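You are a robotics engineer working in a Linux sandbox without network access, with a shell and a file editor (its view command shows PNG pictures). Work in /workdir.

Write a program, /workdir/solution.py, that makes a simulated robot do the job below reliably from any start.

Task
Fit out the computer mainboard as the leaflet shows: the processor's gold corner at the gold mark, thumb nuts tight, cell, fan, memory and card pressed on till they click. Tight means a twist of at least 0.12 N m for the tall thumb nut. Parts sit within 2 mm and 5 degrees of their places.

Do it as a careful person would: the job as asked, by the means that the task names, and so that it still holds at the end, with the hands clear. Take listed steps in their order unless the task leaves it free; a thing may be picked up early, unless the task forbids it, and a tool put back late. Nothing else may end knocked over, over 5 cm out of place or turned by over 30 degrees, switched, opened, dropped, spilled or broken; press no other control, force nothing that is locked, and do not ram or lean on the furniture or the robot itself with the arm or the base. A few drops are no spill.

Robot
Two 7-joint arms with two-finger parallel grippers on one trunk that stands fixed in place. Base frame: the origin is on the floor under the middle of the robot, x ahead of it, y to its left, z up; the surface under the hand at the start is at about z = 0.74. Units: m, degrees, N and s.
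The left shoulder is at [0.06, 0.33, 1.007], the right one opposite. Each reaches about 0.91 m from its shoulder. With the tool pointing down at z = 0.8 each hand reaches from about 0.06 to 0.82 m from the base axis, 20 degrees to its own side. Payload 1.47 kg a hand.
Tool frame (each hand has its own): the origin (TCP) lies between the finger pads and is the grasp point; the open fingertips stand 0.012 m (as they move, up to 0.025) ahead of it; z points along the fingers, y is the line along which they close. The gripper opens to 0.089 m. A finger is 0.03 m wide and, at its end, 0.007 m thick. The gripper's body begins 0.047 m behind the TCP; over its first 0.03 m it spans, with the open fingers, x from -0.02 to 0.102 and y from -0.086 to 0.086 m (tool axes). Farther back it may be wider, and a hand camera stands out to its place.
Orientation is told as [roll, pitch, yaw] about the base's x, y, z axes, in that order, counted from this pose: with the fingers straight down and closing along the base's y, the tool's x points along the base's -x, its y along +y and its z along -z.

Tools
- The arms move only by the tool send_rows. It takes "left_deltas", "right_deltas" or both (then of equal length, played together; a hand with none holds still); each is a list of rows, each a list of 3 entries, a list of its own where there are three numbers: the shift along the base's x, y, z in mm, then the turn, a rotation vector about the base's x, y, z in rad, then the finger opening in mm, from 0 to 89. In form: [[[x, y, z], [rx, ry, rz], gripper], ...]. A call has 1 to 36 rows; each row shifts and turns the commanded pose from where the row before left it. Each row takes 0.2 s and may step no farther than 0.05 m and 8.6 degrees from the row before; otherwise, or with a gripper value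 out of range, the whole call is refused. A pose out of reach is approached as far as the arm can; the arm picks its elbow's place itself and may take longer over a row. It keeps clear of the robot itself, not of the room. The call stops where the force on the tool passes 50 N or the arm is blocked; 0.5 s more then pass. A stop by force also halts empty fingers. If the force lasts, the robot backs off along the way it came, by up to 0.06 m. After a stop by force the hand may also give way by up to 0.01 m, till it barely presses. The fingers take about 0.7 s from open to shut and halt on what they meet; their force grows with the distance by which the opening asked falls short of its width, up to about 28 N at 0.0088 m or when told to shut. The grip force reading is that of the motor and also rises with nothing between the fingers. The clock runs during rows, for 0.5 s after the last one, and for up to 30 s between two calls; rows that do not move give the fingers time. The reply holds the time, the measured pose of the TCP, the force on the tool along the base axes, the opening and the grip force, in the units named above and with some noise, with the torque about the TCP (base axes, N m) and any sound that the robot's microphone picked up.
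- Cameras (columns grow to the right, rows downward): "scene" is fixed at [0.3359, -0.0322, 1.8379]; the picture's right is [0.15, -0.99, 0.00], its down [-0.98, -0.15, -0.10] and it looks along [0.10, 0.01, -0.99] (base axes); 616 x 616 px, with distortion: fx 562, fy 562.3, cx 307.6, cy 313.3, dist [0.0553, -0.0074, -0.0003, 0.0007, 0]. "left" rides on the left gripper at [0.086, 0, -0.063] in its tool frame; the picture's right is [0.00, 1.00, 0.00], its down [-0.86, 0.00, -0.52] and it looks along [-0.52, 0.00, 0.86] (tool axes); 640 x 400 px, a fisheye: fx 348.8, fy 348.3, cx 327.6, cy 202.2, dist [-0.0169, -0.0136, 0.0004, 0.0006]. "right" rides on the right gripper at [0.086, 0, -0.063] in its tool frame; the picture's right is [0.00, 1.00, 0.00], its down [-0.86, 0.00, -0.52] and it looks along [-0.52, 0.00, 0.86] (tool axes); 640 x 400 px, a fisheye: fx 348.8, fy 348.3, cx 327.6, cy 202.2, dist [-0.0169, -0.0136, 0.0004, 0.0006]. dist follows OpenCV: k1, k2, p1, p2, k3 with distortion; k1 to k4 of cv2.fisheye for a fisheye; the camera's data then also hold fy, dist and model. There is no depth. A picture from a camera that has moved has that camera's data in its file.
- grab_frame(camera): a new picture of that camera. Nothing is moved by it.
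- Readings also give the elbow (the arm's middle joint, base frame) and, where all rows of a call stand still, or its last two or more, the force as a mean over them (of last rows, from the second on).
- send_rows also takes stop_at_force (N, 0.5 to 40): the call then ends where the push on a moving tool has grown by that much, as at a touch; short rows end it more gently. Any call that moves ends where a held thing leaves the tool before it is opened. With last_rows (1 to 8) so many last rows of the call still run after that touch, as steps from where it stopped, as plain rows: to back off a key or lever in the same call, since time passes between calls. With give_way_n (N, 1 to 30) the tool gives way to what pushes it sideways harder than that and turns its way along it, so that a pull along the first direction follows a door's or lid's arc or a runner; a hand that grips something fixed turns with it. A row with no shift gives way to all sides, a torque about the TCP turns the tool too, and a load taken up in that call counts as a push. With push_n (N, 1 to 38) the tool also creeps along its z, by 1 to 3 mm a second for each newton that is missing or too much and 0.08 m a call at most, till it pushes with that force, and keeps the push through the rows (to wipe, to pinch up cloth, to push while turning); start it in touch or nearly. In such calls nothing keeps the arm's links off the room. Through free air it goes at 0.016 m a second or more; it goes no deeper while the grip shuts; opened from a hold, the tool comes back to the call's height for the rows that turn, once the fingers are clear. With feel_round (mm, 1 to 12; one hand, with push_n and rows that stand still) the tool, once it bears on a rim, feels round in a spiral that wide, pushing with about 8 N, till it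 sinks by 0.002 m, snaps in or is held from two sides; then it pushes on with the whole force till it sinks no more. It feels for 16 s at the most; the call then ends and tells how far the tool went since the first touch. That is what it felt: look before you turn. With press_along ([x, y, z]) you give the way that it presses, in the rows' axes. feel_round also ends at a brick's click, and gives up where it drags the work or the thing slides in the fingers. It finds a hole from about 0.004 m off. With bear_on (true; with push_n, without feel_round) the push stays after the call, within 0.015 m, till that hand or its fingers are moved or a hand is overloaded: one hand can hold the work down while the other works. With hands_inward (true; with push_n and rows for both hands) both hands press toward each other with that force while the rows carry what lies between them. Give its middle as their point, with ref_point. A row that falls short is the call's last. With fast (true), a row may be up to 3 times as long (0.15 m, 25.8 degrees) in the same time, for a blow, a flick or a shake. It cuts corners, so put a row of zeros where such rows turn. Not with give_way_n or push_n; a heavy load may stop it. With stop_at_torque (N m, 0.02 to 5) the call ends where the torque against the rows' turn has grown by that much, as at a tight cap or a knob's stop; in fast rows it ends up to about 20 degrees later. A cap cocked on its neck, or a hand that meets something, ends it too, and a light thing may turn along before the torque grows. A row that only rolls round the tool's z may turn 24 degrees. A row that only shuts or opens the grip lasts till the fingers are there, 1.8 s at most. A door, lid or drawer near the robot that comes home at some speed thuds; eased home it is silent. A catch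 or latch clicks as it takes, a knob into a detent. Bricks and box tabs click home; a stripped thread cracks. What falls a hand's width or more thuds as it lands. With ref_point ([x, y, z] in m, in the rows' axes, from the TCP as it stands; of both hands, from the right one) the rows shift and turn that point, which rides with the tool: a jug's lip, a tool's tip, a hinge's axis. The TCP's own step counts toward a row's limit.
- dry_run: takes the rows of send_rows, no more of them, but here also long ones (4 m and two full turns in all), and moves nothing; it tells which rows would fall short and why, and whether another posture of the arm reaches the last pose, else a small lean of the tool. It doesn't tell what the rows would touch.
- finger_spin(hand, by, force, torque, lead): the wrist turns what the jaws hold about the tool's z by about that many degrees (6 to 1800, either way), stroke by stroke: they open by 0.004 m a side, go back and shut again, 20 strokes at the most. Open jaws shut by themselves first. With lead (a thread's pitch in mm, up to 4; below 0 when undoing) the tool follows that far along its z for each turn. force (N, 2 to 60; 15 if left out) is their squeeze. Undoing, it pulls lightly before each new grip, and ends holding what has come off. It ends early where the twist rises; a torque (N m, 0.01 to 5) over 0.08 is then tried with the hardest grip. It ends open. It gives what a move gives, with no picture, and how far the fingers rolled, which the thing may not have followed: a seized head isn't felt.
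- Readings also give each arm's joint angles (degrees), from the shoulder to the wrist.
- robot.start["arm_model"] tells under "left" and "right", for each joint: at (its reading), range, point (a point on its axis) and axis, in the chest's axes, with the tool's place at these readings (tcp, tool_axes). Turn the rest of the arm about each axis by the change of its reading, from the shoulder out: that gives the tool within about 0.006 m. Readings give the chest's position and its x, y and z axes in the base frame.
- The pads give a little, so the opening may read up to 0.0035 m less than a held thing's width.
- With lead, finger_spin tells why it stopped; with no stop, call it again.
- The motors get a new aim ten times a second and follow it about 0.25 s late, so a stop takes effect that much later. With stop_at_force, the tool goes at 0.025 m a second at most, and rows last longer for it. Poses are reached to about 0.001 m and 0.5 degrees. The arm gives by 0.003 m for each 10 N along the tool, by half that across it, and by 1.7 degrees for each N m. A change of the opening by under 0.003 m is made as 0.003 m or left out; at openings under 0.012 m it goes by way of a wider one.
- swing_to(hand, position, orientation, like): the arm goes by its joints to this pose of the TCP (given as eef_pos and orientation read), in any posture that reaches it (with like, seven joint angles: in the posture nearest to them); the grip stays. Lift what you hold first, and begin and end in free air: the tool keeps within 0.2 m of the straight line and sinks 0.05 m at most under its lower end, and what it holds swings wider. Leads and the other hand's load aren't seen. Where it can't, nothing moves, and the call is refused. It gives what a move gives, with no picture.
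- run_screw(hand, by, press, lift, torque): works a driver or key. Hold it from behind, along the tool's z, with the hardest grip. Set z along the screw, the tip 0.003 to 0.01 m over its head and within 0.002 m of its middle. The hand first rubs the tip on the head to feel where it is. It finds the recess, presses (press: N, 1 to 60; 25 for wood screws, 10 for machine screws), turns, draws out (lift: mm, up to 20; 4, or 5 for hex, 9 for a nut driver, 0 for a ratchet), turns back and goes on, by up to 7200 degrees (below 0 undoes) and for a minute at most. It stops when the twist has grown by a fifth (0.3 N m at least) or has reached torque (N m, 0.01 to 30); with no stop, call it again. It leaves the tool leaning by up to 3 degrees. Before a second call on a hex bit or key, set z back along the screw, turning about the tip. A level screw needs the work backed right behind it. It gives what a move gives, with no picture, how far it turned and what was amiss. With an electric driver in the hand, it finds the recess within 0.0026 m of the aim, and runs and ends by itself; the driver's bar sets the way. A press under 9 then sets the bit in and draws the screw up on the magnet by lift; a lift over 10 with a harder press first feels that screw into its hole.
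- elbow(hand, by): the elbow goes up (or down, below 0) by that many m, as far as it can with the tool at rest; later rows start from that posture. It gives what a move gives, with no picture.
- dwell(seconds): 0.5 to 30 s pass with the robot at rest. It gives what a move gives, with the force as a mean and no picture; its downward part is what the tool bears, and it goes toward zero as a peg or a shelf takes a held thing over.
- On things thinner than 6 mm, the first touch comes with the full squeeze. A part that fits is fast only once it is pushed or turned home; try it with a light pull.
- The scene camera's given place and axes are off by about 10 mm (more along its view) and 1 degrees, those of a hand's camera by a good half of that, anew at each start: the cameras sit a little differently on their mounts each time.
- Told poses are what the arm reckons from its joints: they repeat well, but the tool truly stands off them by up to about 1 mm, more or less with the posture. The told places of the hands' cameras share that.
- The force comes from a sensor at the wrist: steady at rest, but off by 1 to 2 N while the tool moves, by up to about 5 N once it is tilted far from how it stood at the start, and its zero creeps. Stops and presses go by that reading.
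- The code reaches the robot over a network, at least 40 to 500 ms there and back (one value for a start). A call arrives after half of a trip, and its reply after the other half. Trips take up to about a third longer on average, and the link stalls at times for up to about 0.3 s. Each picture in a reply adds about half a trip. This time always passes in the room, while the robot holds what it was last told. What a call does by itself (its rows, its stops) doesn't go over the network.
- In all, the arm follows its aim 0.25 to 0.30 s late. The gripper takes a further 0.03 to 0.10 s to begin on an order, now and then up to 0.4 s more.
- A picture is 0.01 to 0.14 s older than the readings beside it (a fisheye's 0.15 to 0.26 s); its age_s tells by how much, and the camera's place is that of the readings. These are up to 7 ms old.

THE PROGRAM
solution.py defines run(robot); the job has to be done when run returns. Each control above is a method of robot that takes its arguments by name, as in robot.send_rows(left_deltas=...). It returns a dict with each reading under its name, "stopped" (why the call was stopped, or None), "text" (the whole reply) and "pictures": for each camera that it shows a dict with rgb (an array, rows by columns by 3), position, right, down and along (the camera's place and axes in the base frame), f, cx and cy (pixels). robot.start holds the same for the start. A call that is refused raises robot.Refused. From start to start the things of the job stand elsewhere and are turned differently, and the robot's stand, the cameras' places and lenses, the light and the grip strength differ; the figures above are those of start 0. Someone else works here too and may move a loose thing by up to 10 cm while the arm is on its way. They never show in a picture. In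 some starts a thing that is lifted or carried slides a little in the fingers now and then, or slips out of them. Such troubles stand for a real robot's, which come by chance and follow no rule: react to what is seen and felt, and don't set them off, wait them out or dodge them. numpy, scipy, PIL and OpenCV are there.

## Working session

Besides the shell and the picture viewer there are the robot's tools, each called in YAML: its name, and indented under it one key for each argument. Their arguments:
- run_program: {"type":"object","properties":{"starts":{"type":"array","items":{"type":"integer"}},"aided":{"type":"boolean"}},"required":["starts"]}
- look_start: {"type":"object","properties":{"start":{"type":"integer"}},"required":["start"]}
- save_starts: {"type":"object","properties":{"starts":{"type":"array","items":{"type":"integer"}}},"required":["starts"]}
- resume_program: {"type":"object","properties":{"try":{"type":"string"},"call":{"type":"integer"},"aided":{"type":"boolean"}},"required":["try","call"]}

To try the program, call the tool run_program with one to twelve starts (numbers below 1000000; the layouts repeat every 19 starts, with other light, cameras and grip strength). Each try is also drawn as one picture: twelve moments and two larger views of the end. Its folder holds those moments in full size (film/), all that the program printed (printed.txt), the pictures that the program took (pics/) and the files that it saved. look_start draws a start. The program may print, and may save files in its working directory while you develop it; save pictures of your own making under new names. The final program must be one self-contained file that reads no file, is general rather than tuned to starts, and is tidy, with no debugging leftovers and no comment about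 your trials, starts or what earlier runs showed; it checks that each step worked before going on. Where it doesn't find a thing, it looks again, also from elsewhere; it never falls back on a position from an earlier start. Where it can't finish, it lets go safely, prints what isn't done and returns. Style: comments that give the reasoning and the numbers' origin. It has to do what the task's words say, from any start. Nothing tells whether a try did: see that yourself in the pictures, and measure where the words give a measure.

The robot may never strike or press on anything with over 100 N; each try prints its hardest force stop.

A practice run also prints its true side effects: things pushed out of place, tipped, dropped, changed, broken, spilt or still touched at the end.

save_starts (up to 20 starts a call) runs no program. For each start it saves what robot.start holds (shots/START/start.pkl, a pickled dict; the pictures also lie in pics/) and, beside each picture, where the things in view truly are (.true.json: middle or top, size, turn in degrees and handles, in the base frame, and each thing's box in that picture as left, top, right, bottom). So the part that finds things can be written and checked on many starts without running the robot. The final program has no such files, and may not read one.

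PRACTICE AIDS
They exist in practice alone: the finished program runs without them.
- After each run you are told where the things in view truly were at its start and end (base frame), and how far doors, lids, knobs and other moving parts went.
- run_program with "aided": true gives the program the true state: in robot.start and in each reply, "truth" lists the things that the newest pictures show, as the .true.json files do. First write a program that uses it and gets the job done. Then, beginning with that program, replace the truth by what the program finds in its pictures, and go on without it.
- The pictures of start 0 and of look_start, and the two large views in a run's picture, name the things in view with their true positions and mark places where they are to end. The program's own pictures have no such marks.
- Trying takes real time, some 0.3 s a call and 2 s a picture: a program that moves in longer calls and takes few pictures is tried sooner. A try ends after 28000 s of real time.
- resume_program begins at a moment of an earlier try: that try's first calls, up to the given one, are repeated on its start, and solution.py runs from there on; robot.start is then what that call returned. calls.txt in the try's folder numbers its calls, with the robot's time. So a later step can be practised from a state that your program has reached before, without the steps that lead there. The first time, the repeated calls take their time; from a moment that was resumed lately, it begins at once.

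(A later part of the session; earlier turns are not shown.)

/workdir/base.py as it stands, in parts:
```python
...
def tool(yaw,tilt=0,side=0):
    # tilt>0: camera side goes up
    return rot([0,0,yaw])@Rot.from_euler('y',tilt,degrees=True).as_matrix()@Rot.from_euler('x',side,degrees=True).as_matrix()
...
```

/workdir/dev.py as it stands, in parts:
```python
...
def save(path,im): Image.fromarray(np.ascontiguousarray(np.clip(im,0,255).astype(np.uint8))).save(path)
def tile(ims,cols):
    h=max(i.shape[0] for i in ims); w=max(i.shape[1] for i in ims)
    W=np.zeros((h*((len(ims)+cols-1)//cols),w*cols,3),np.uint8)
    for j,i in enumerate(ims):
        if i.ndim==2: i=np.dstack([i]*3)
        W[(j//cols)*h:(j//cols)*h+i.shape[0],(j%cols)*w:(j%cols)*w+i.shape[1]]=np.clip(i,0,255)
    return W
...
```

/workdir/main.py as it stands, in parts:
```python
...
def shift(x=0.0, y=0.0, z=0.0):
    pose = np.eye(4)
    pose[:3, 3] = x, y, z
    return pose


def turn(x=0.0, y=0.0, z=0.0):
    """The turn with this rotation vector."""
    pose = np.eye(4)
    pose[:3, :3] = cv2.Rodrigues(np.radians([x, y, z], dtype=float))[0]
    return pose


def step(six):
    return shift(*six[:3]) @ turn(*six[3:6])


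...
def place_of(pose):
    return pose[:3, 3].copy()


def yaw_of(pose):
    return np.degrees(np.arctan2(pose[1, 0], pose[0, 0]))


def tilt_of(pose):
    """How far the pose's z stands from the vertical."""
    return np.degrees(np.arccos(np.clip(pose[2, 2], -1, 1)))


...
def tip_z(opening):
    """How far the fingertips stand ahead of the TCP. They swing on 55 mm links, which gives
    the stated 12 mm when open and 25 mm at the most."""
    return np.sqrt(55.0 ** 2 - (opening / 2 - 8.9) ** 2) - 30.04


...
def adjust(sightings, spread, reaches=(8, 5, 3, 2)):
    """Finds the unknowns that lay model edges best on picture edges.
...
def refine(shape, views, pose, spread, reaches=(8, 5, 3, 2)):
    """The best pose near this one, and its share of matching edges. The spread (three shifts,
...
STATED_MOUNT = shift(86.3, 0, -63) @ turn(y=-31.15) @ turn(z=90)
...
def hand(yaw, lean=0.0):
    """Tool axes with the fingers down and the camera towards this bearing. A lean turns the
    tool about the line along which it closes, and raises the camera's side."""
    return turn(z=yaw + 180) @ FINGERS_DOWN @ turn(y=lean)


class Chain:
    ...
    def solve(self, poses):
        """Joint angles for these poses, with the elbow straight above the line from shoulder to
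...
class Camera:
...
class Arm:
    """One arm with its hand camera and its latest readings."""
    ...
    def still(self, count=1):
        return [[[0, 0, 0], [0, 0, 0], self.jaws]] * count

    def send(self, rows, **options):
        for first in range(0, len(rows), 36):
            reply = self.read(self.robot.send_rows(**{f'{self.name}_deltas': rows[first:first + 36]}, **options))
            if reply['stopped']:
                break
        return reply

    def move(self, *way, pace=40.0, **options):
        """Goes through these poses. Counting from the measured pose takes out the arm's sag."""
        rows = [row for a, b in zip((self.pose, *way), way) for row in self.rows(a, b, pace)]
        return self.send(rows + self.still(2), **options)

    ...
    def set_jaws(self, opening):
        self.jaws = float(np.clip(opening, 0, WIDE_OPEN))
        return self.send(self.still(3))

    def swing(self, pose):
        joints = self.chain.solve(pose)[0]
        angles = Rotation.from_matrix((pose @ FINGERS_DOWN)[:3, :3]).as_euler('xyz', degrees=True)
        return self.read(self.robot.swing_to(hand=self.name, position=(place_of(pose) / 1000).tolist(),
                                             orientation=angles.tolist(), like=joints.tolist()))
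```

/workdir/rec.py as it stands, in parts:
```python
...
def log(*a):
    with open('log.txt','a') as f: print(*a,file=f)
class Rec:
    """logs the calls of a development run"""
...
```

```bash
cd /workdir && cat > exp.py <<'E'
from dev import *
from rec import *
import os
class X: pass
def begin(robot,cal=None):
    r=Rec(robot); L,R=Arm(r,'left'),Arm(r,'right')
    views=[]
    for a in (L,R):
        if cal: a.camera.mount=pickle.load(open(cal,'rb'))[a.name][0]
        def look(tag='',a=a):
            v=Arm.look(a); v.tag=tag; v.hand=a.name; v.truth=r.truth; pickle.dump(v,open('view%03d.pkl'%len(views),'wb')); views.append(v); return v
        a.look=look
    return r,L,R,views
def load(run):
    d=glob.glob('/workdir/runs/%03d_*'%run)[0]
    return [pickle.load(open(f,'rb')) for f in sorted(glob.glob(d+'/view*.pkl'))]
def bearing(a,p):
    d=np.array(p[:2])-a.chain.shoulder[:2]; return np.degrees(np.arctan2(d[1],d[0]))
def at(p,yaw,lean=0): return shift(*p)@hand(yaw,lean)
def orbit(a,p,yaws,h=60,tag='',lean=0):
    b=bearing(a,p)
    for i,y in enumerate(yaws):
        T=at([p[0],p[1],p[2]+h],b+y,lean)
        if i==0: a.swing(T); a.move(T)
        else: a.move(T)
        a.look(tag)
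E
cat > solution.py <<'E'
import sys; sys.path.insert(0,'/workdir')
from exp import *
def run(robot):
    r,L,R,V=begin(robot)
    for a,park in ((L,[400,400,950]),(R,[400,-330,950])):
        orbit(a,[629,21,756],(-130,-45,45,130),95,'board')
        b=bearing(a,[629,21])
        for dx,dy,y in ((-70,0,130),(30,60 if a is L else -60,90),(-30,-60 if a is L else 60,0),(0,0,-60)):
            a.move(at([629+dx,21+dy,850],b+y)); a.look('board')
        a.move(at([629,21,850],b,30)); a.look('board')
        a.move(at([560,21,850],b,-20)); a.look('board')
        # table touches
        p=[450,130] if a is L else [430,-60]
        a.move(at([*p,880],b))
        for g in (0,20,40,60,88) if a is L else (0,88):
            a.set_jaws(g); a.move(at([*p,740+tip_z(g)+5],b)); a.move(at([*p,740+tip_z(g)-4],b),pace=0.5,stop_at_force=3); a.send(a.still(2))
            log('touch',g,a.opening,place_of(a.pose)[2]-740,tip_z(a.opening))
            a.move(at([*p,790],b))
        a.move(at([*p,900],b))
        if a is L:
            # leaflet, lower two rows
            for y,s in ((170,60),(60,60),(170,150),(60,150)):
                face=np.array([803+s*0.5,y,740+s*0.866]); T=hand(180,-29); cam=face-135*(T@STATED_MOUNT)[:3,2]
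                T=shift(*(cam-place_of(T@STATED_MOUNT)))@T
                log(place_of(T),a.chain.solve(T))
                if not np.isnan(a.chain.solve(T)).any(): a.swing(shift(-40,0,20)@T); a.move(T); a.look('leaf'); a.move(shift(-40,0,20)@T)
            orbit(a,[560,205,755],(-120,0,120),45,'cpu'); orbit(a,[560,290,755],(120,0,-120),45,'cell'); orbit(a,[664,280,750],(-120,0,120),55,'nut'); orbit(a,[423,43,750],(120,0,-120),40,'spacer')
        else:
            for y,s in ((-30,60),(-140,60),(-30,150),(-140,150)):
                face=np.array([808+s*0.5,y,740+s*0.866]); T=hand(180,-29); cam=face-135*(T@STATED_MOUNT)[:3,2]
                T=shift(*(cam-place_of(T@STATED_MOUNT)))@T
                log(place_of(T),a.chain.solve(T))
                if not np.isnan(a.chain.solve(T)).any(): a.swing(shift(-40,0,20)@T); a.move(T); a.look('leaf'); a.move(shift(-40,0,20)@T)
            orbit(a,[524,-182,770],(-120,-40,40,120),55,'sink'); orbit(a,[684,-231,770],(120,40,-40,-120),55,'stick'); orbit(a,[636,-314,750],(-120,-40,40,120),60,'card'); orbit(a,[394,-282,750],(120,0,-120),55,'fan')
        a.move(shift(z=80)@a.pose)
        a.swing(at(park,bearing(a,park)))
E
python -c "import solution"
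```

```text
(no output)
```

run_program:
  starts: [0]

```text
start 0: the program ran to its end; ended at 328 s after 167 calls; force stops 0; side effects: none; picture: runs/006_start0/film.png
truly, at the start (base frame, m): computer mainboard middle [0.629, 0.021, 0.761], turned -88.0 degrees; processor middle [0.56, 0.205, 0.753], turned -90.0 degrees; finned heat sink middle [0.524, -0.182, 0.759], turned 176.0 degrees; nylon spacer middle [0.718, 0.228, 0.75], turned -31.0 degrees; nylon spacer middle [0.618, 0.328, 0.75], turned 126.0 degrees; nylon spacer middle [0.388, 0.355, 0.746], turned 30.0 degrees; nylon spacer middle [0.423, 0.043, 0.746], turned 33.0 degrees; coin cell middle [0.56, 0.29, 0.753], turned -90.0 degrees; tall thumb nut middle [0.711, 0.417, 0.747], turned -5.0 degrees; tall thumb nut middle [0.666, 0.306, 0.752], turned -138.0 degrees; tall thumb nut middle [0.664, 0.257, 0.752], turned -75.0 degrees; tall thumb nut middle [0.77, 0.211, 0.747], turned -8.0 degrees; square fan middle [0.394, -0.282, 0.747], turned 132.0 degrees; memory stick middle [0.679, -0.189, 0.761], turned -83.0 degrees; memory stick middle [0.684, -0.231, 0.761], turned -83.0 degrees; network card middle [0.636, -0.314, 0.752], turned -105.0 degrees
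truly, at the end (base frame, m): computer mainboard middle [0.626, 0.017, 0.761], turned -86.0 degrees; processor middle [0.56, 0.205, 0.753], turned -90.0 degrees; finned heat sink middle [0.5, -0.248, 0.759], turned 171.0 degrees; nylon spacer middle [0.718, 0.228, 0.75], turned -31.0 degrees; nylon spacer middle [0.618, 0.328, 0.75], turned 126.0 degrees; nylon spacer middle [0.388, 0.355, 0.746], turned 30.0 degrees; nylon spacer middle [0.423, 0.043, 0.746], turned 33.0 degrees; coin cell middle [0.56, 0.29, 0.753], turned -90.0 degrees; tall thumb nut middle [0.711, 0.417, 0.747], turned -5.0 degrees; tall thumb nut middle [0.666, 0.306, 0.752], turned -138.0 degrees; tall thumb nut middle [0.664, 0.257, 0.752], turned -75.0 degrees; tall thumb nut middle [0.77, 0.211, 0.747], turned -8.0 degrees; square fan middle [0.394, -0.282, 0.747], turned 132.0 degrees; memory stick middle [0.679, -0.189, 0.761], turned -83.0 degrees; memory stick middle [0.684, -0.231, 0.761], turned -83.0 degrees; network card middle [0.636, -0.314, 0.752], turned -105.0 degrees
```

```bash
cd /workdir && grep -v ' pic ' runs/006_start0/log.txt | cut -c1-230 | sed -n '1,62p'; cat > t6.py <<'E'
from exp import *
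V=load(6); print([(i,v.hand[0],v.tag) for i,v in enumerate(V)])
save('v/a.png',tile([v.raw for v in V if v.tag=='leaf'],2))
E
python t6.py
```

```text
#1 t=2 L swing   -> [629.2, 21.3, 850.7] [0.0, 0.3, 21.4] F [0.0, -0.2, 0.2] T [0.03, -0.01, 0.0] o88.8 0.0 q [28, 42, 0, 77, 0, 62, -130]  (2.7s)
#2 t=4 L send_ 3 rows [-0.2 -0.3  0.3] 0deg g88.0  -> [629.0, 20.7, 851.7] [-0.2, -0.3, 21.4] F [-0.3, 0.0, 0.1] T [-0.01, -0.05, 0.0] o88.8 0.0 q [29, 41, 0, 78, 0, 61, -130]  (1.6s)
#4 t=8 L send_ 13 rows [ 0.   0.3 -0.7] 85deg g88.0  -> [629.1, 20.7, 850.5] [0.1, 0.1, 106.8] F [-0.1, 0.1, -0.2] T [-0.02, -0.02, 0.0] o88.8 0.1 q [38, 42, -14, 77, 10, 62, -50]  (3.8s)
#6 t=12 L send_ 14 rows [-0.1  0.3  0.5] 90deg g88.0  -> [629.1, 20.8, 850.1] [0.0, 0.1, -163.8] F [-0.2, -0.1, 0.0] T [0.01, -0.03, 0.0] o88.8 0.0 q [50, 46, -31, 76, 24, 65, 32]  (4.3s)
#8 t=16 L send_ 13 rows [-0.1  0.2  0.9] 85deg g88.0  -> [628.5, 20.6, 851.1] [0.1, -0.1, -78.7] F [-0.1, -0.2, -0.1] T [0.02, -0.02, 0.01] o88.8 0.1 q [58, 50, -45, 76, 36, 68, 112]  (3.5s)
#10 t=19 L send_ 4 rows [-69.5   0.4  -1.1] 0deg g88.0  -> [558.8, 21.1, 850.1] [0.1, -0.2, -78.1] F [0.0, -0.1, -0.2] T [0.01, -0.01, -0.01] o88.8 0.0 q [71, 40, -50, 96, 35, 61, 112]  (1.9s)
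#12 t=22 L send_ 8 rows [100.2  59.9  -0.1] 40deg g88.0  -> [659.4, 81.0, 850.0] [-0.3, 0.3, -118.6] F [-0.3, -0.1, 0.1] T [0.02, -0.04, 0.0] o88.8 0.1 q [48, 49, -38, 75, 30, 67, 68]  (3.0s)
#14 t=26 L send_ 14 rows [ -60.4 -120.     0. ] 90deg g88.0  -> [599.1, -38.5, 849.7] [-0.1, -0.2, 151.3] F [-0.1, 0.0, -0.1] T [0.0, -0.03, 0.01] o88.8 0.0 q [48, 45, -21, 74, 16, 64, -3]  (4.2s)
#16 t=30 L send_ 10 rows [29.9 59.5  0.3] 60deg g88.0  -> [629.2, 20.2, 850.3] [0.0, 0.1, 91.5] F [-0.3, -0.2, -0.1] T [0.04, -0.05, 0.0] o88.8 0.1 q [36, 42, -11, 77, 9, 62, -65]  (3.3s)
#18 t=34 L send_ 11 rows [-0.2  0.8 -0.3] 66deg g88.0  -> [628.9, 21.4, 850.0] [-0.1, 29.9, 151.4] F [0.3, -0.1, 0.3] T [0.0, 0.06, -0.01] o88.8 0.0 q [48, 29, -18, 112, 30, 12, -23]  (3.4s)
#20 t=37 L send_ 9 rows [-68.9  -0.4   0. ] 50deg g88.0  -> [560.2, 20.5, 850.5] [0.2, -19.8, 151.5] F [-0.5, -0.1, 0.0] T [0.03, -0.08, 0.0] o88.8 0.2 q [44, 50, -23, 63, 17, 90, -5]  (3.1s)
#22 t=40 L send_ 6 rows [-110.2  109.5   29.5] 20deg g88.0  -> [449.7, 130.4, 879.7] [0.1, 0.0, 151.6] F [0.2, 0.1, 0.0] T [-0.01, 0.02, 0.0] o88.8 0.3 q [60, 1, -33, 131, 1, 48, -2]  (2.0s)
#23 t=42 L send_ 3 rows [0 0 0] 0deg g0.0  -> [449.9, 130.4, 879.7] [0.1, -0.1, 151.6] F [0.1, 0.0, 0.2] T [0.0, 0.01, 0.0] o0.0 22.6 q [60, 1, -33, 131, 1, 48, -2]  (2.0s)
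#24 t=44 L send_ 5 rows [   0.1   -0.4 -110.5] 0deg g0.0  -> [449.9, 130.6, 769.3] [0.1, -0.1, 151.6] F [0.0, 0.3, -0.1] T [-0.05, -0.02, 0.0] o0.0 22.6 q [55, 17, -27, 135, 16, 31, -13]  (2.3s)
#25 t=47 L send_ 21 rows [ 0.1 -0.6 -9.1] 0deg g0.0 {'stop_at_force': 3} -> [450.0, 129.7, 764.5] [0.1, -0.1, 151.6] F [-0.5, 0.1, 0.3] T [-0.01, -0.08, -0.01] o0.0 23.0 q [55, 18, -27, 135, 16, 30, -13] ["stopped in row 12 (left 
#26 t=49 L send_ 2 rows [0 0 0] 0deg g0.0  -> [450.1, 129.7, 764.5] [0.1, -0.1, 151.6] F [0.0, 0.1, 0.1] T [-0.01, 0.0, 0.0] o0.0 22.7 q [55, 18, -27, 135, 16, 30, -13]  (1.5s)
touch 0 0.0 24.5 24.235132427291234
#27 t=50 L send_ 3 rows [-0.1  0.3 25.5] 0deg g0.0  -> [449.3, 130.4, 790.0] [-0.2, 0.3, 151.1] F [-0.2, -0.2, -0.1] T [0.04, -0.05, 0.0] o0.0 23.0 q [57, 13, -29, 136, 12, 33, -10]  (1.8s)
#28 t=52 L send_ 3 rows [0 0 0] 0deg g20.0  -> [449.3, 130.3, 790.0] [-0.2, 0.3, 151.1] F [-0.1, -0.2, -0.3] T [0.05, -0.03, 0.0] o20.1 0.0 q [57, 13, -29, 136, 12, 33, -10]  (2.3s)
#29 t=54 L send_ 3 rows [  0.7  -0.3 -20.1] 1deg g20.0  -> [450.8, 130.1, 770.1] [0.1, -0.1, 151.6] F [-0.4, -0.1, 0.2] T [0.02, -0.07, 0.0] o20.1 0.0 q [55, 17, -27, 135, 15, 31, -12]  (1.5s)
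#30 t=57 L send_ 21 rows [-0.8 -0.1 -9.2] 0deg g20.0 {'stop_at_force': 3} -> [450.7, 130.3, 765.5] [0.1, -0.1, 151.6] F [-0.3, -0.2, 0.4] T [0.04, -0.07, 0.0] o20.1 0.1 q [55, 18, -26, 135, 16, 30, -13] ["stopped in row 11 (left h
#31 t=58 L send_ 2 rows [0 0 0] 0deg g20.0  -> [450.8, 130.3, 765.5] [0.1, -0.1, 151.6] F [-0.3, -0.1, 0.4] T [0.04, -0.05, 0.01] o20.1 0.0 q [55, 18, -26, 135, 16, 30, -13]  (2.0s)
touch 20 20.1 25.5 24.947975958385662
#32 t=60 L send_ 3 rows [-0.8 -0.3 24.5] 0deg g20.0  -> [449.5, 129.7, 789.8] [0.1, -0.1, 151.6] F [-0.1, 0.0, -0.1] T [0.01, -0.02, 0.0] o20.1 0.1 q [56, 14, -28, 135, 12, 34, -10]  (1.7s)
#33 t=62 L send_ 3 rows [0 0 0] 0deg g40.0  -> [449.4, 129.7, 789.7] [-0.2, 0.3, 151.6] F [0.1, 0.3, 0.1] T [-0.04, 0.0, 0.0] o39.9 0.1 q [56, 14, -28, 136, 12, 33, -10]  (1.8s)
#34 t=63 L send_ 3 rows [  0.6   0.3 -20.9] 0deg g40.0  -> [450.2, 130.0, 768.9] [0.1, -0.2, 151.1] F [-0.2, -0.4, 0.2] T [0.06, -0.04, 0.01] o39.9 0.2 q [54, 17, -26, 135, 15, 31, -13]  (1.5s)
#35 t=67 L send_ 21 rows [-0.2  0.  -9.1] 0deg g40.0 {'stop_at_force': 3} -> [450.2, 129.9, 764.3] [0.1, -0.2, 151.6] F [-0.3, 0.1, 0.7] T [0.01, -0.06, 0.01] o39.9 0.0 q [54, 18, -26, 135, 16, 30, -13] ["stopped in row 12 (left h
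#36 t=68 L send_ 2 rows [0 0 0] 0deg g40.0  -> [450.2, 129.9, 764.3] [0.1, -0.2, 151.6] F [-0.4, 0.1, 0.7] T [0.03, -0.05, 0.01] o39.9 0.1 q [54, 18, -26, 135, 16, 30, -13]  (1.4s)
touch 40 39.9 24.299999999999955 23.83854396696333
#37 t=70 L send_ 3 rows [-0.2  0.1 25.7] 0deg g40.0  -> [450.1, 130.1, 790.2] [0.1, -0.2, 151.6] F [-0.3, -0.1, -0.1] T [0.02, -0.05, -0.01] o39.9 0.0 q [56, 14, -28, 135, 12, 34, -10]  (1.6s)
#38 t=71 L send_ 3 rows [0 0 0] 0deg g60.0  -> [450.0, 130.1, 790.2] [-0.2, 0.2, 151.6] F [-0.2, 0.2, -0.1] T [-0.02, -0.04, 0.0] o60.0 0.1 q [56, 14, -28, 135, 11, 33, -9]  (2.4s)
#39 t=73 L send_ 3 rows [  0.   -0.1 -24.4] 0deg g60.0  -> [450.2, 130.3, 765.4] [0.1, -0.2, 151.1] F [-0.5, 0.1, 0.0] T [-0.02, -0.09, 0.02] o60.0 0.0 q [54, 18, -26, 135, 15, 30, -13]  (1.7s)
#40 t=76 L send_ 20 rows [-0.2 -0.3 -8.6] 0deg g60.0 {'stop_at_force': 3} -> [450.3, 130.0, 761.2] [0.1, -0.2, 151.6] F [-0.5, 0.1, 0.9] T [0.0, -0.05, 0.01] o60.0 0.3 q [53, 18, -25, 135, 16, 30, -13] ["stopped in row 14 (left ha
#41 t=78 L send_ 2 rows [0 0 0] 0deg g60.0  -> [450.5, 130.0, 761.2] [0.1, -0.2, 151.6] F [-0.7, 0.3, 0.7] T [0.0, -0.07, 0.02] o60.0 0.0 q [53, 18, -25, 135, 16, 30, -13]  (2.1s)
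touch 60 60.0 21.199999999999932 20.75163316925338
#42 t=79 L send_ 3 rows [-0.5  0.  28.8] 0deg g60.0  -> [449.5, 130.0, 789.7] [-0.2, 0.1, 151.6] F [0.1, 0.0, 0.1] T [0.01, 0.0, 0.0] o60.0 0.1 q [55, 13, -28, 135, 11, 33, -9]  (1.7s)
#43 t=81 L send_ 3 rows [0 0 0] 0deg g88.0  -> [449.6, 129.9, 789.7] [-0.2, 0.1, 151.6] F [-0.2, 0.0, 0.0] T [0.02, -0.04, 0.0] o87.9 0.1 q [55, 13, -28, 135, 11, 33, -9]  (1.8s)
#44 t=83 L send_ 3 rows [  0.4   0.1 -32.4] 0deg g88.0  -> [450.4, 129.9, 757.1] [0.1, -0.1, 151.1] F [-0.2, 0.0, 0.1] T [0.0, -0.05, 0.0] o87.9 0.1 q [52, 19, -24, 135, 16, 29, -14]  (1.5s)
#45 t=86 L send_ 20 rows [-0.4  0.1 -8.8] 0deg g88.0 {'stop_at_force': 3} -> [450.3, 129.6, 752.7] [0.0, 0.0, 151.2] F [-0.1, 0.2, 0.6] T [-0.01, -0.08, -0.01] o87.9 0.0 q [52, 20, -24, 135, 17, 28, -14] ["stopped in row 12 (left 
#46 t=87 L send_ 2 rows [0 0 0] 0deg g88.0  -> [450.2, 129.6, 752.7] [0.0, 0.0, 151.2] F [-0.4, -0.1, 0.6] T [0.05, -0.09, 0.01] o87.9 0.1 q [52, 20, -24, 135, 17, 28, -14]  (1.4s)
touch 88 87.9 12.700000000000045 12.345109413566455
#47 t=89 L send_ 3 rows [-0.2  0.4 37.3] 0deg g88.0  -> [449.7, 130.5, 790.3] [0.0, 0.0, 151.7] F [-0.1, 0.2, 0.3] T [-0.01, -0.01, 0.0] o87.9 0.1 q [54, 13, -27, 135, 11, 33, -9]  (1.6s)
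#48 t=91 L send_ 5 rows [  0.3  -0.5 109.7] 0deg g88.0  -> [450.4, 129.7, 900.2] [0.0, 0.0, 151.7] F [-0.5, -0.1, 0.2] T [0.02, -0.08, 0.0] o87.9 0.1 q [55, -1, -28, 130, -1, 51, -1]  (2.6s)
[821.93 170.   845.89] [[  12.8    52.37    0.     69.81  -12.39   29.99 -158.01]]
#49 t=95 L swing   -> [782.4, 170.4, 865.3] [-0.1, -29.0, -0.2] F [0.4, -0.2, 0.2] T [0.01, 0.07, 0.0] o87.9 0.2 q [12, 42, 2, 84, -16, 26, -154]  (4.3s)
#50 t=97 L send_ 4 rows [ 39.5  -0.4 -19.4] 0deg g88.0  -> [820.9, 169.6, 846.3] [-0.1, -29.2, 0.3] F [0.4, -0.1, 0.1] T [0.0, 0.05, 0.0] o87.9 0.1 q [11, 52, 2, 70, -16, 30, -156]  (2.5s)
#52 t=99 L send_ 4 rows [-39.    0.4  19.6] 0deg g88.0  -> [782.2, 169.6, 865.8] [0.2, -28.7, 0.1] F [0.0, -0.1, 0.3] T [0.0, 0.02, 0.0] o87.9 0.2 q [14, 42, 0, 84, -15, 27, -155]  (1.9s)
[821.93  60.   845.89] [[  21.53   62.52    0.     50.98  -15.94   40.32 -148.7 ]]
#53 t=101 L swing   -> [781.6, 58.5, 866.6] [0.1, -29.0, 0.0] F [0.6, 0.0, 0.1] T [-0.01, 0.07, -0.01] o87.9 0.1 q [22, 50, 2, 70, -21, 35, -143]  (1.6s)
#54 t=102 L send_ 4 rows [ 40.3   1.5 -20.7] 0deg g88.0  -> [822.7, 61.5, 845.2] [0.1, -29.0, 0.0] F [0.5, 0.2, 0.3] T [-0.03, 0.1, -0.02] o87.9 0.0 q [20, 63, 3, 51, -19, 41, -148]  (2.3s)
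#56 t=105 L send_ 4 rows [-40.8  -1.5  20.7] 0deg g88.0  -> [781.3, 59.7, 865.2] [0.1, -29.0, 0.0] F [0.4, 0.0, 0.5] T [0.0, 0.1, 0.0] o87.9 0.1 q [21, 50, 2, 70, -22, 35, -143]  (2.1s)
[866.93 170.   923.83] [[  12.65   65.32    0.     33.77   -7.65   52.74 -164.28]]
#57 t=106 L swing   -> [826.8, 171.3, 943.7] [0.0, -28.7, 0.1] F [0.6, 0.2, 0.7] T [-0.01, 0.14, -0.01] o87.9 0.0 q [12, 48, 1, 62, -10, 43, -161]  (1.5s)
#58 t=108 L send_ 4 rows [ 40.1  -1.3 -19.9] 0deg g88.0  -> [867.1, 168.5, 924.0] [0.1, -29.3, 0.0] F [0.4, -0.1, 0.3] T [0.0, 0.08, 0.0] o87.9 0.1 q [12, 65, 2, 34, -10, 52, -163]  (2.3s)
#60 t=111 L send_ 4 rows [-40.2   1.5  19.8] 0deg g88.0  -> [826.5, 170.2, 943.7] [0.1, -29.0, 0.0] F [0.3, -0.3, 0.1] T [0.03, 0.06, 0.01] o87.9 0.1 q [12, 47, 2, 62, -11, 42, -161]  (2.2s)
[866.93  60.   923.83] [[nan nan nan nan nan nan nan]]
#61 t=113 L swing   -> [559.7, 205.0, 800.0] [-0.1, 0.0, 46.1] F [-0.1, -0.2, 0.3] T [0.04, -0.03, 0.01] o87.9 0.1 q [14, 22, 0, 118, 0, 40, -120]  (2.5s)
#62 t=114 L send_ 3 rows [0.3 0.  0. ] 0deg g88.0  -> [559.9, 204.9, 800.1] [0.0, 0.1, 45.9] F [-0.1, -0.2, 0.0] T [0.04, -0.03, 0.0] o87.9 0.1 q [14, 22, 0, 118, 0, 40, -120]  (2.2s)
#64 t=120 L send_ 18 rows [ 0.1  0.1 -0.1] 120deg g88.0  -> [560.2, 205.1, 799.6] [0.1, 0.0, 165.8] F [-0.2, -0.2, 0.0] T [0.04, -0.03, -0.01] o87.9 0.0 q [31, 23, -18, 117, 11, 41, -8]  (4.7s)
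#66 t=125 L send_ 18 rows [-0.2 -0.1  0.4] 120deg g88.0  -> [560.3, 204.8, 800.4] [0.0, -0.2, -74.2] F [-0.2, -0.1, 0.1] T [0.04, -0.03, 0.0] o87.9 0.0 q [51, 28, -39, 117, 26, 44, 102]  (4.5s)
#68 t=128 L swing   -> [560.2, 289.8, 800.0] [0.0, -0.1, -64.8] F [0.0, -0.3, 0.2] T [0.06, -0.01, 0.0] o87.9 0.0 q [5, 20, 0, 121, 0, 39, 120]  (2.6s)
#69 t=129 L send_ 3 rows [-0.2  0.2  0. ] 0deg g88.0  -> [559.3, 290.0, 799.9] [0.0, -0.1, -64.2] F [-0.1, -0.2, 0.0] T [0.04, -0.03, -0.01] o87.9 0.1 q [5, 20, -1, 121, 0, 39, 120]  (2.2s)
[(0, 'l', 'board'), (1, 'l', 'board'), (2, 'l', 'board'), (3, 'l', 'board'), (4, 'l', 'board'), (5, 'l', 'board'), (6, 'l', 'board'), (7, 'l', 'board'), (8, 'l', 'board'), (9, 'l', 'board'), (10, 'l', 'leaf'), (11, 'l', 'leaf'), (12, 'l', 'leaf'), (13, 'l', 'cpu'), (14, 'l', 'cpu'), (15, 'l', 'cpu'), (16, 'l', 'cell'), (17, 'l', 'cell'), (18, 'l', 'cell'), (19, 'l', 'nut'), (20, 'l', 'nut'), (21, 'l', 'nut'), (22, 'l', 'spacer'), (23, 'l', 'spacer'), (24, 'l', 'spacer'), (25, 'r', 'board'), (26, 'r', 'board'), (27, 'r', 'board'), (28, 'r', 'board'), (29, 'r', 'board'), (30, 'r', 'board'), (31, 'r', 'board'), (32, 'r', 'board'), (33, 'r', 'board'), (34, 'r', 'board'), (35, 'r', 'leaf'), (36, 'r', 'leaf'), (37, 'r', 'sink'), (38, 'r', 'sink'), (39, 'r', 'sink'), (40, 'r', 'sink'), (41, 'r', 'stick'), (42, 'r', 'stick'), (43, 'r', 'stick'), (44, 'r', 'stick'), (45, 'r', 'card'), (46, 'r', 'card'), (47, 'r', 'card'), (48, 'r', 'card'), (49, 'r', 'fan'), (50, 'r', 'fan'), (51, 'r', 'fan')]
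```

View /workdir/v/a.png

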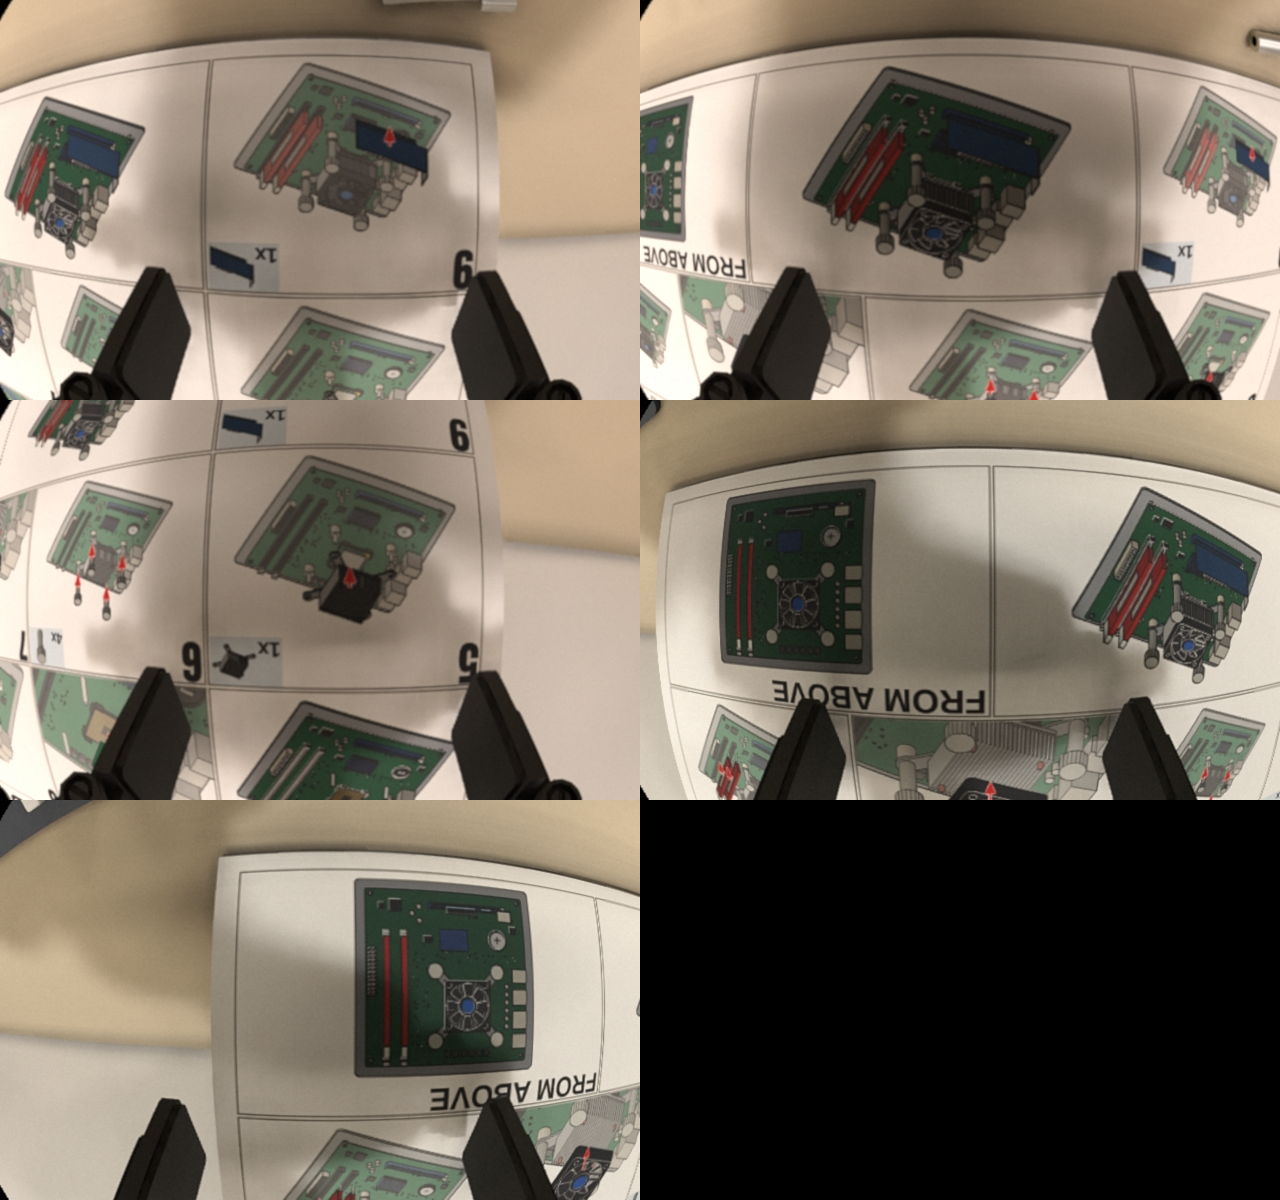

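```bash
cd /workdir && grep -v ' pic ' runs/006_start0/log.txt | grep ' R ' | sed -e 's/send_ //' | cut -c1-170 | sed -n '18,48p' | awk '{print}' | cut -d' ' -f1,2,4-30 | sed -e 's/ T \[[^]]*\]//' ; cat > t6.py <<'E'
from exp import *
V=load(6)
def up(v,x0,y0,x1,y1,s): return cv2.resize(v.raw[y0:y1,x0:x1][::-1,::-1],None,fx=s,fy=s,interpolation=cv2.INTER_CUBIC).astype(float)
save('v/a.png',tile([1.9*up(V[11],150,60,440,285,2.6),1.4*up(V[36],340,70,560,285,2.7),1.4*up(V[35],370,120,640,400,2.1),1.4*up(V[12],220,50,470,240,3)],2))
for v in V[:10]: print(place_of(v.tool),Rotation.from_matrix((v.tool@FINGERS_DOWN)[:3,:3]).as_euler('xyz',degrees=True))
E
python t6.py
```

```text
#118 t=232 3 rows [0 0 0] 0deg g88.0  -> [430.1, -59.9, 789.5] [-0.3, 0.2, -148.4] F [0.5, -0.3, -0.3] o87.6 0.1 q [7,
#119 t=233 3 rows [ -0.1  -0.1 -32.2] 0deg g88.0  -> [429.9, -60.0, 758.0] [0.0, -0.3, -148.4] F [0.6, 0.2, 0.1] o87.6 0.1
#120 t=236 22 rows [ 0.1  0.  -9.7] 0deg g88.0 {'stop_at_force': 3} -> [430.3, -59.8, 752.8] [0.0, -0.3, -148.4] F [0.3, 0.0, 0.9]
#121 t=238 2 rows [0 0 0] 0deg g88.0  -> [430.3, -59.8, 752.8] [0.0, -0.3, -148.4] F [0.5, 0.2, 1.0] o87.6 0.3 q [10,
#122 t=239 3 rows [-0.3 -0.2 37.2] 0deg g88.0  -> [429.1, -59.8, 789.9] [0.2, 0.2, -148.4] F [0.6, 0.0, -0.3] o87.6 0.0 q [8,
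#123 t=241 5 rows [  0.9  -0.2 110.1] 0deg g88.0  -> [430.4, -59.7, 900.5] [0.1, 0.1, -148.4] F [0.3, -0.2, -0.2] o87.6
#124 t=245 swing   -> [786.6, -30.3, 865.4] [0.3, -28.8, 0.0] F [0.5, 0.0, -0.6] o87.6 0.1 q [23, 54, 3, 62, -22, 39,
#125 t=247 4 rows [ 40.3   0.3 -19.5] 0deg g88.0  -> [827.3, -29.9, 846.1] [-0.3, -29.2, 0.1] F [0.6, 0.0, -0.3] o87.6
#127 t=250 4 rows [-40.4  -0.1  19.8] 0deg g88.0  -> [786.9, -29.3, 866.1] [0.2, -29.0, -0.1] F [0.7, 0.0, -0.8] o87.6 0.1
#128 t=251 swing   -> [786.7, -139.8, 865.6] [0.3, -29.0, 0.0] F [0.6, -0.1, -0.5] o87.6 0.0 q [15, 45, 1, 80, -17, 28,
#129 t=253 4 rows [ 40.2  -0.2 -19.7] 0deg g88.0  -> [826.6, -140.4, 846.2] [-0.4, -29.0, 0.3] F [0.4, -0.2, -0.4] o87.6 0.1
#131 t=255 4 rows [-39.7   0.4  19.7] 0deg g88.0  -> [787.3, -139.9, 865.0] [0.2, -29.0, -0.5] F [0.4, 0.1, -0.4] o87.6
#132 t=261 swing   -> [524.2, -182.2, 824.9] [-0.1, -0.1, 77.5] F [0.3, 0.0, -0.2] o87.6 0.0 q [19, 15, -2, 124, 1, 41,
#133 t=263 3 rows [-0.2  0.2  0.1] 0deg g88.0  -> [524.2, -182.3, 824.8] [-0.1, -0.1, 77.6] F [0.3, 0.0, -0.2] o87.6 0.0
#135 t=267 13 rows [-0.2  0.3  0.2] 80deg g88.0  -> [523.8, -181.6, 824.9] [0.3, 0.2, 157.7] F [0.3, -0.1, 0.0] o87.6 0.1
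#137 t=271 12 rows [ 0.2 -0.4  0.1] 80deg g88.0  -> [523.6, -182.1, 824.7] [0.1, 0.1, -121.9] F [0.8, 0.2, -0.3] o87.6 0.1
#139 t=275 12 rows [0.4 0.1 0.3] 80deg g88.0  -> [524.2, -181.6, 825.0] [-0.1, -0.2, -42.4] F [0.4, -0.3, -0.2] o87.6 0.1 q [-14,
#141 t=278 swing   -> [684.2, -230.9, 824.9] [0.0, 0.3, -50.9] F [0.6, 0.1, -0.6] o87.6 0.0 q [8, 40, 2, 84, -1, 56,
#142 t=279 3 rows [-0.2 -0.1  0.1] 0deg g88.0  -> [683.9, -231.1, 824.9] [-0.2, -0.3, -50.9] F [0.2, 0.1, -0.4] o87.6 0.0 q
#144 t=284 13 rows [0.1 0.1 0.1] 80deg g88.0  -> [683.3, -231.2, 825.4] [0.3, 0.0, -131.3] F [0.6, 0.6, -0.2] o87.6 0.1 q [18,
#146 t=288 12 rows [ 0.7  0.2 -0.4] 80deg g88.0  -> [684.3, -231.2, 824.7] [0.1, 0.0, 149.3] F [0.5, 0.0, -0.3] o87.6 0.2
#148 t=292 13 rows [-0.3  0.2  0.3] 80deg g88.0  -> [684.5, -231.2, 825.0] [-0.1, -0.1, 68.8] F [0.1, 0.3, -0.3] o87.6 0.1
#150 t=294 swing   -> [635.2, -313.6, 810.0] [-0.1, 0.0, 61.6] F [0.7, 0.2, -0.6] o87.6 0.1 q [2, 31, -1, 102, 0, 47,
#151 t=296 3 rows [ 0.8 -0.4  0. ] 0deg g88.0  -> [636.4, -314.3, 810.2] [0.0, 0.0, 61.6] F [0.6, 0.3, -0.6] o87.6
#153 t=300 12 rows [-0.4  0.3 -0.2] 80deg g88.0  -> [637.1, -314.1, 810.6] [0.1, 0.0, 141.4] F [0.4, 0.1, -0.3] o87.6 0.0 q
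#155 t=304 13 rows [-1.1  0.1 -0.6] 80deg g88.0  -> [636.0, -313.9, 809.2] [0.1, -0.1, -138.1] F [0.5, 0.1, -0.5] o87.6 0.1 q
#157 t=308 12 rows [ 0.  -0.1  0.8] 80deg g88.0  -> [635.6, -314.5, 810.0] [-0.1, 0.1, -58.4] F [0.2, 0.0, -0.2] o87.6
#159 t=311 swing   -> [393.9, -281.9, 804.7] [0.2, 0.1, -51.9] F [0.7, 0.1, 0.1] o87.6 0.0 q [7, -7, 1, 156, 1, 31,
#160 t=312 3 rows [ 0.1 -0.1  0.3] 0deg g88.0  -> [393.7, -281.7, 805.7] [-0.1, -0.3, -51.8] F [0.6, 0.2, -0.1] o87.6 0.1
#162 t=317 18 rows [ 0.3 -0.3 -0.7] 120deg g88.0  -> [394.6, -282.3, 805.4] [0.0, 0.3, -171.6] F [0.2, 0.4, -0.3] o87.6 0.0 q
#164 t=322 18 rows [-0.6  0.3 -0.4] 120deg g88.0  -> [394.1, -281.8, 805.1] [-0.3, -0.1, 68.0] F [0.6, 0.3, -0.3] o87.6 0.0 q
[629.   20.7 851.7] [-0.32 -0.25 21.33]
[629.1  20.7 850.5] [  0.12   0.16 106.71]
[629.1  20.8 850.1] [   0.09    0.06 -163.85]
[628.5  20.6 851.1] [  0.1   -0.16 -78.75]
[558.8  21.1 850.1] [  0.02  -0.25 -78.19]
[659.4  81.  850. ] [  -0.21    0.19 -118.64]
[599.1 -38.5 849.7] [  0.03  -0.16 151.26]
[629.2  20.2 850.3] [-0.01  0.19 91.51]
[628.9  21.4 850. ] [ -0.04  29.9  151.32]
[560.2  20.5 850.5] [  0.35 -19.73 151.45]
```

View /workdir/v/a.png

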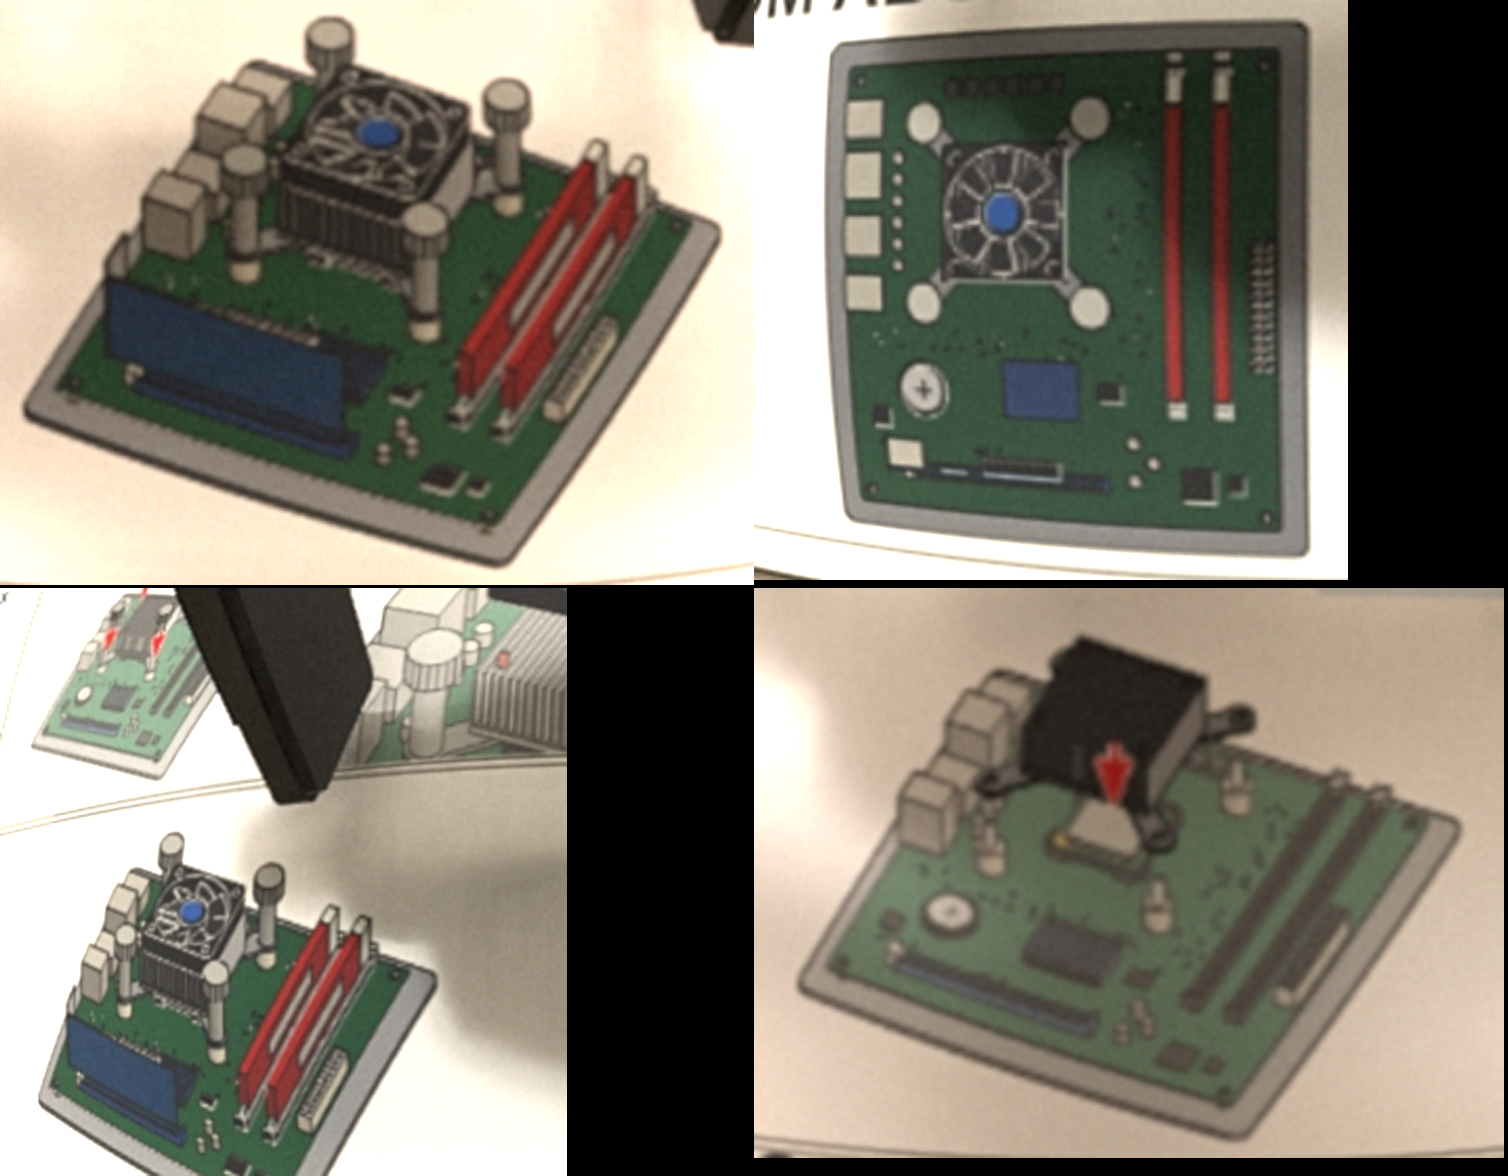

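```bash
cd /workdir && cat > t6.py <<'E'
from exp import *
V=load(6); out={}
for n in ('left','right'):
    W=[v for v in V if v.hand==n and v.tag=='board']; cam=Camera()
    for v in V:
        if v.hand==n: v.camera=cam
    cam.mount=pickle.load(open('cal5.pkl','rb'))[n][0]; b0=shift(629,21,756.4)@turn(z=-88)
    for reaches in ((14,8,5),(5,3,2,2)):
        m0=cam.mount; t=time.time()
        x,cnt=adjust([(v,BOARD,lambda x,v=v:inv(v.tool@m0@step(x))@b0@step(x[6:])) for v in W],[8,8,8,1,1,1,5,5,0,.2,.2,3],reaches)
        cam.mount=m0@step(x); b0=b0@step(x[6:]); print(n,x,cnt[:,1]/cnt[:,0],time.time()-t)
    print(place_of(cam.mount),place_of(b0),yaw_of(b0),tilt_of(b0))
    for v in W:
        p,s=refine(BOARD,[v],b0,[2,2,2,.01,.01,1],(5,3,2)); print('   ',place_of(p)-place_of(b0),'%.2f %.2f'%(yaw_of(p)-yaw_of(b0),s))
    out[n]=cam.mount,b0
pickle.dump(out,open('cal6.pkl','wb'))
save('v/a.png',tile([cv2.resize(V[i].raw,None,fx=.6,fy=.6) for i in (25,34,35,37,38,39,41,44,49)],3))
E
python t6.py
```

```text
left [ 0.33  0.04 -0.36 -0.05 -0.11  0.02  0.29  0.13  0.   -0.03  0.   -0.2 ] [0.89 0.83 0.9  0.82 0.85 0.83 0.85 0.82 0.88 0.88] 0.2928450107574463
left [ 0.02 -0.06  0.01 -0.02 -0.   -0.   -0.   -0.01  0.   -0.01  0.    0.  ] [0.89 0.83 0.9  0.81 0.85 0.83 0.85 0.82 0.88 0.88] 0.309830904006958
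[ 79.29   2.7  -57.36] [629.14  20.72 756.4 ] -88.19180622986762 0.04219657630773725
    [ 0.01 -0.02  0.4 ] -0.00 0.91
    [-0.03  0.06  0.01] 0.02 0.83
    [-0.02  0.01  0.06] -0.03 0.90
    [ 0.09 -0.02 -0.41] -0.01 0.84
    [-0.1   0.02  0.12] 0.03 0.86
    [-0.04  0.14  0.23] -0.05 0.83
    [-0.12  0.04 -0.34] 0.04 0.86
    [-0.01 -0.07  0.04] 0.00 0.83
    [ 0.15 -0.15  0.16] 0.03 0.89
    [0.02 0.03 0.07] -0.01 0.88
right [-1.01  0.13 -0.34 -0.03  0.25 -0.17  3.63 -3.18  0.   -0.04 -0.11  2.43] [0.83 0.88 0.89 0.93 0.92 0.93 0.86 0.86 0.84 0.84] 0.28634119033813477
right [ 0.01 -0.01 -0.02 -0.   -0.    0.   -0.    0.    0.    0.   -0.   -0.01] [0.83 0.88 0.89 0.93 0.92 0.93 0.86 0.86 0.84 0.84] 0.2950117588043213
[ 85.39  -2.03 -53.29] [625.95  17.26 756.4 ] -85.57423664546492 0.12164328548538324
    [ 0.02 -0.13 -0.02] -0.04 0.84
    [ 0.03 -0.12  0.01] 0.00 0.89
    [-0.09  0.01  0.08] -0.02 0.89
    [0.08 0.11 0.21] -0.01 0.94
    [-0.13  0.17  0.1 ] -0.01 0.92
    [ 0.05 -0.1  -0.19] 0.01 0.93
    [-0.12  0.15 -0.27] 0.03 0.87
    [ 0.18 -0.18  0.2 ] 0.00 0.88
    [-0.2   0.08  0.22] 0.01 0.86
    [0.13 0.06 0.21] 0.00 0.85
```

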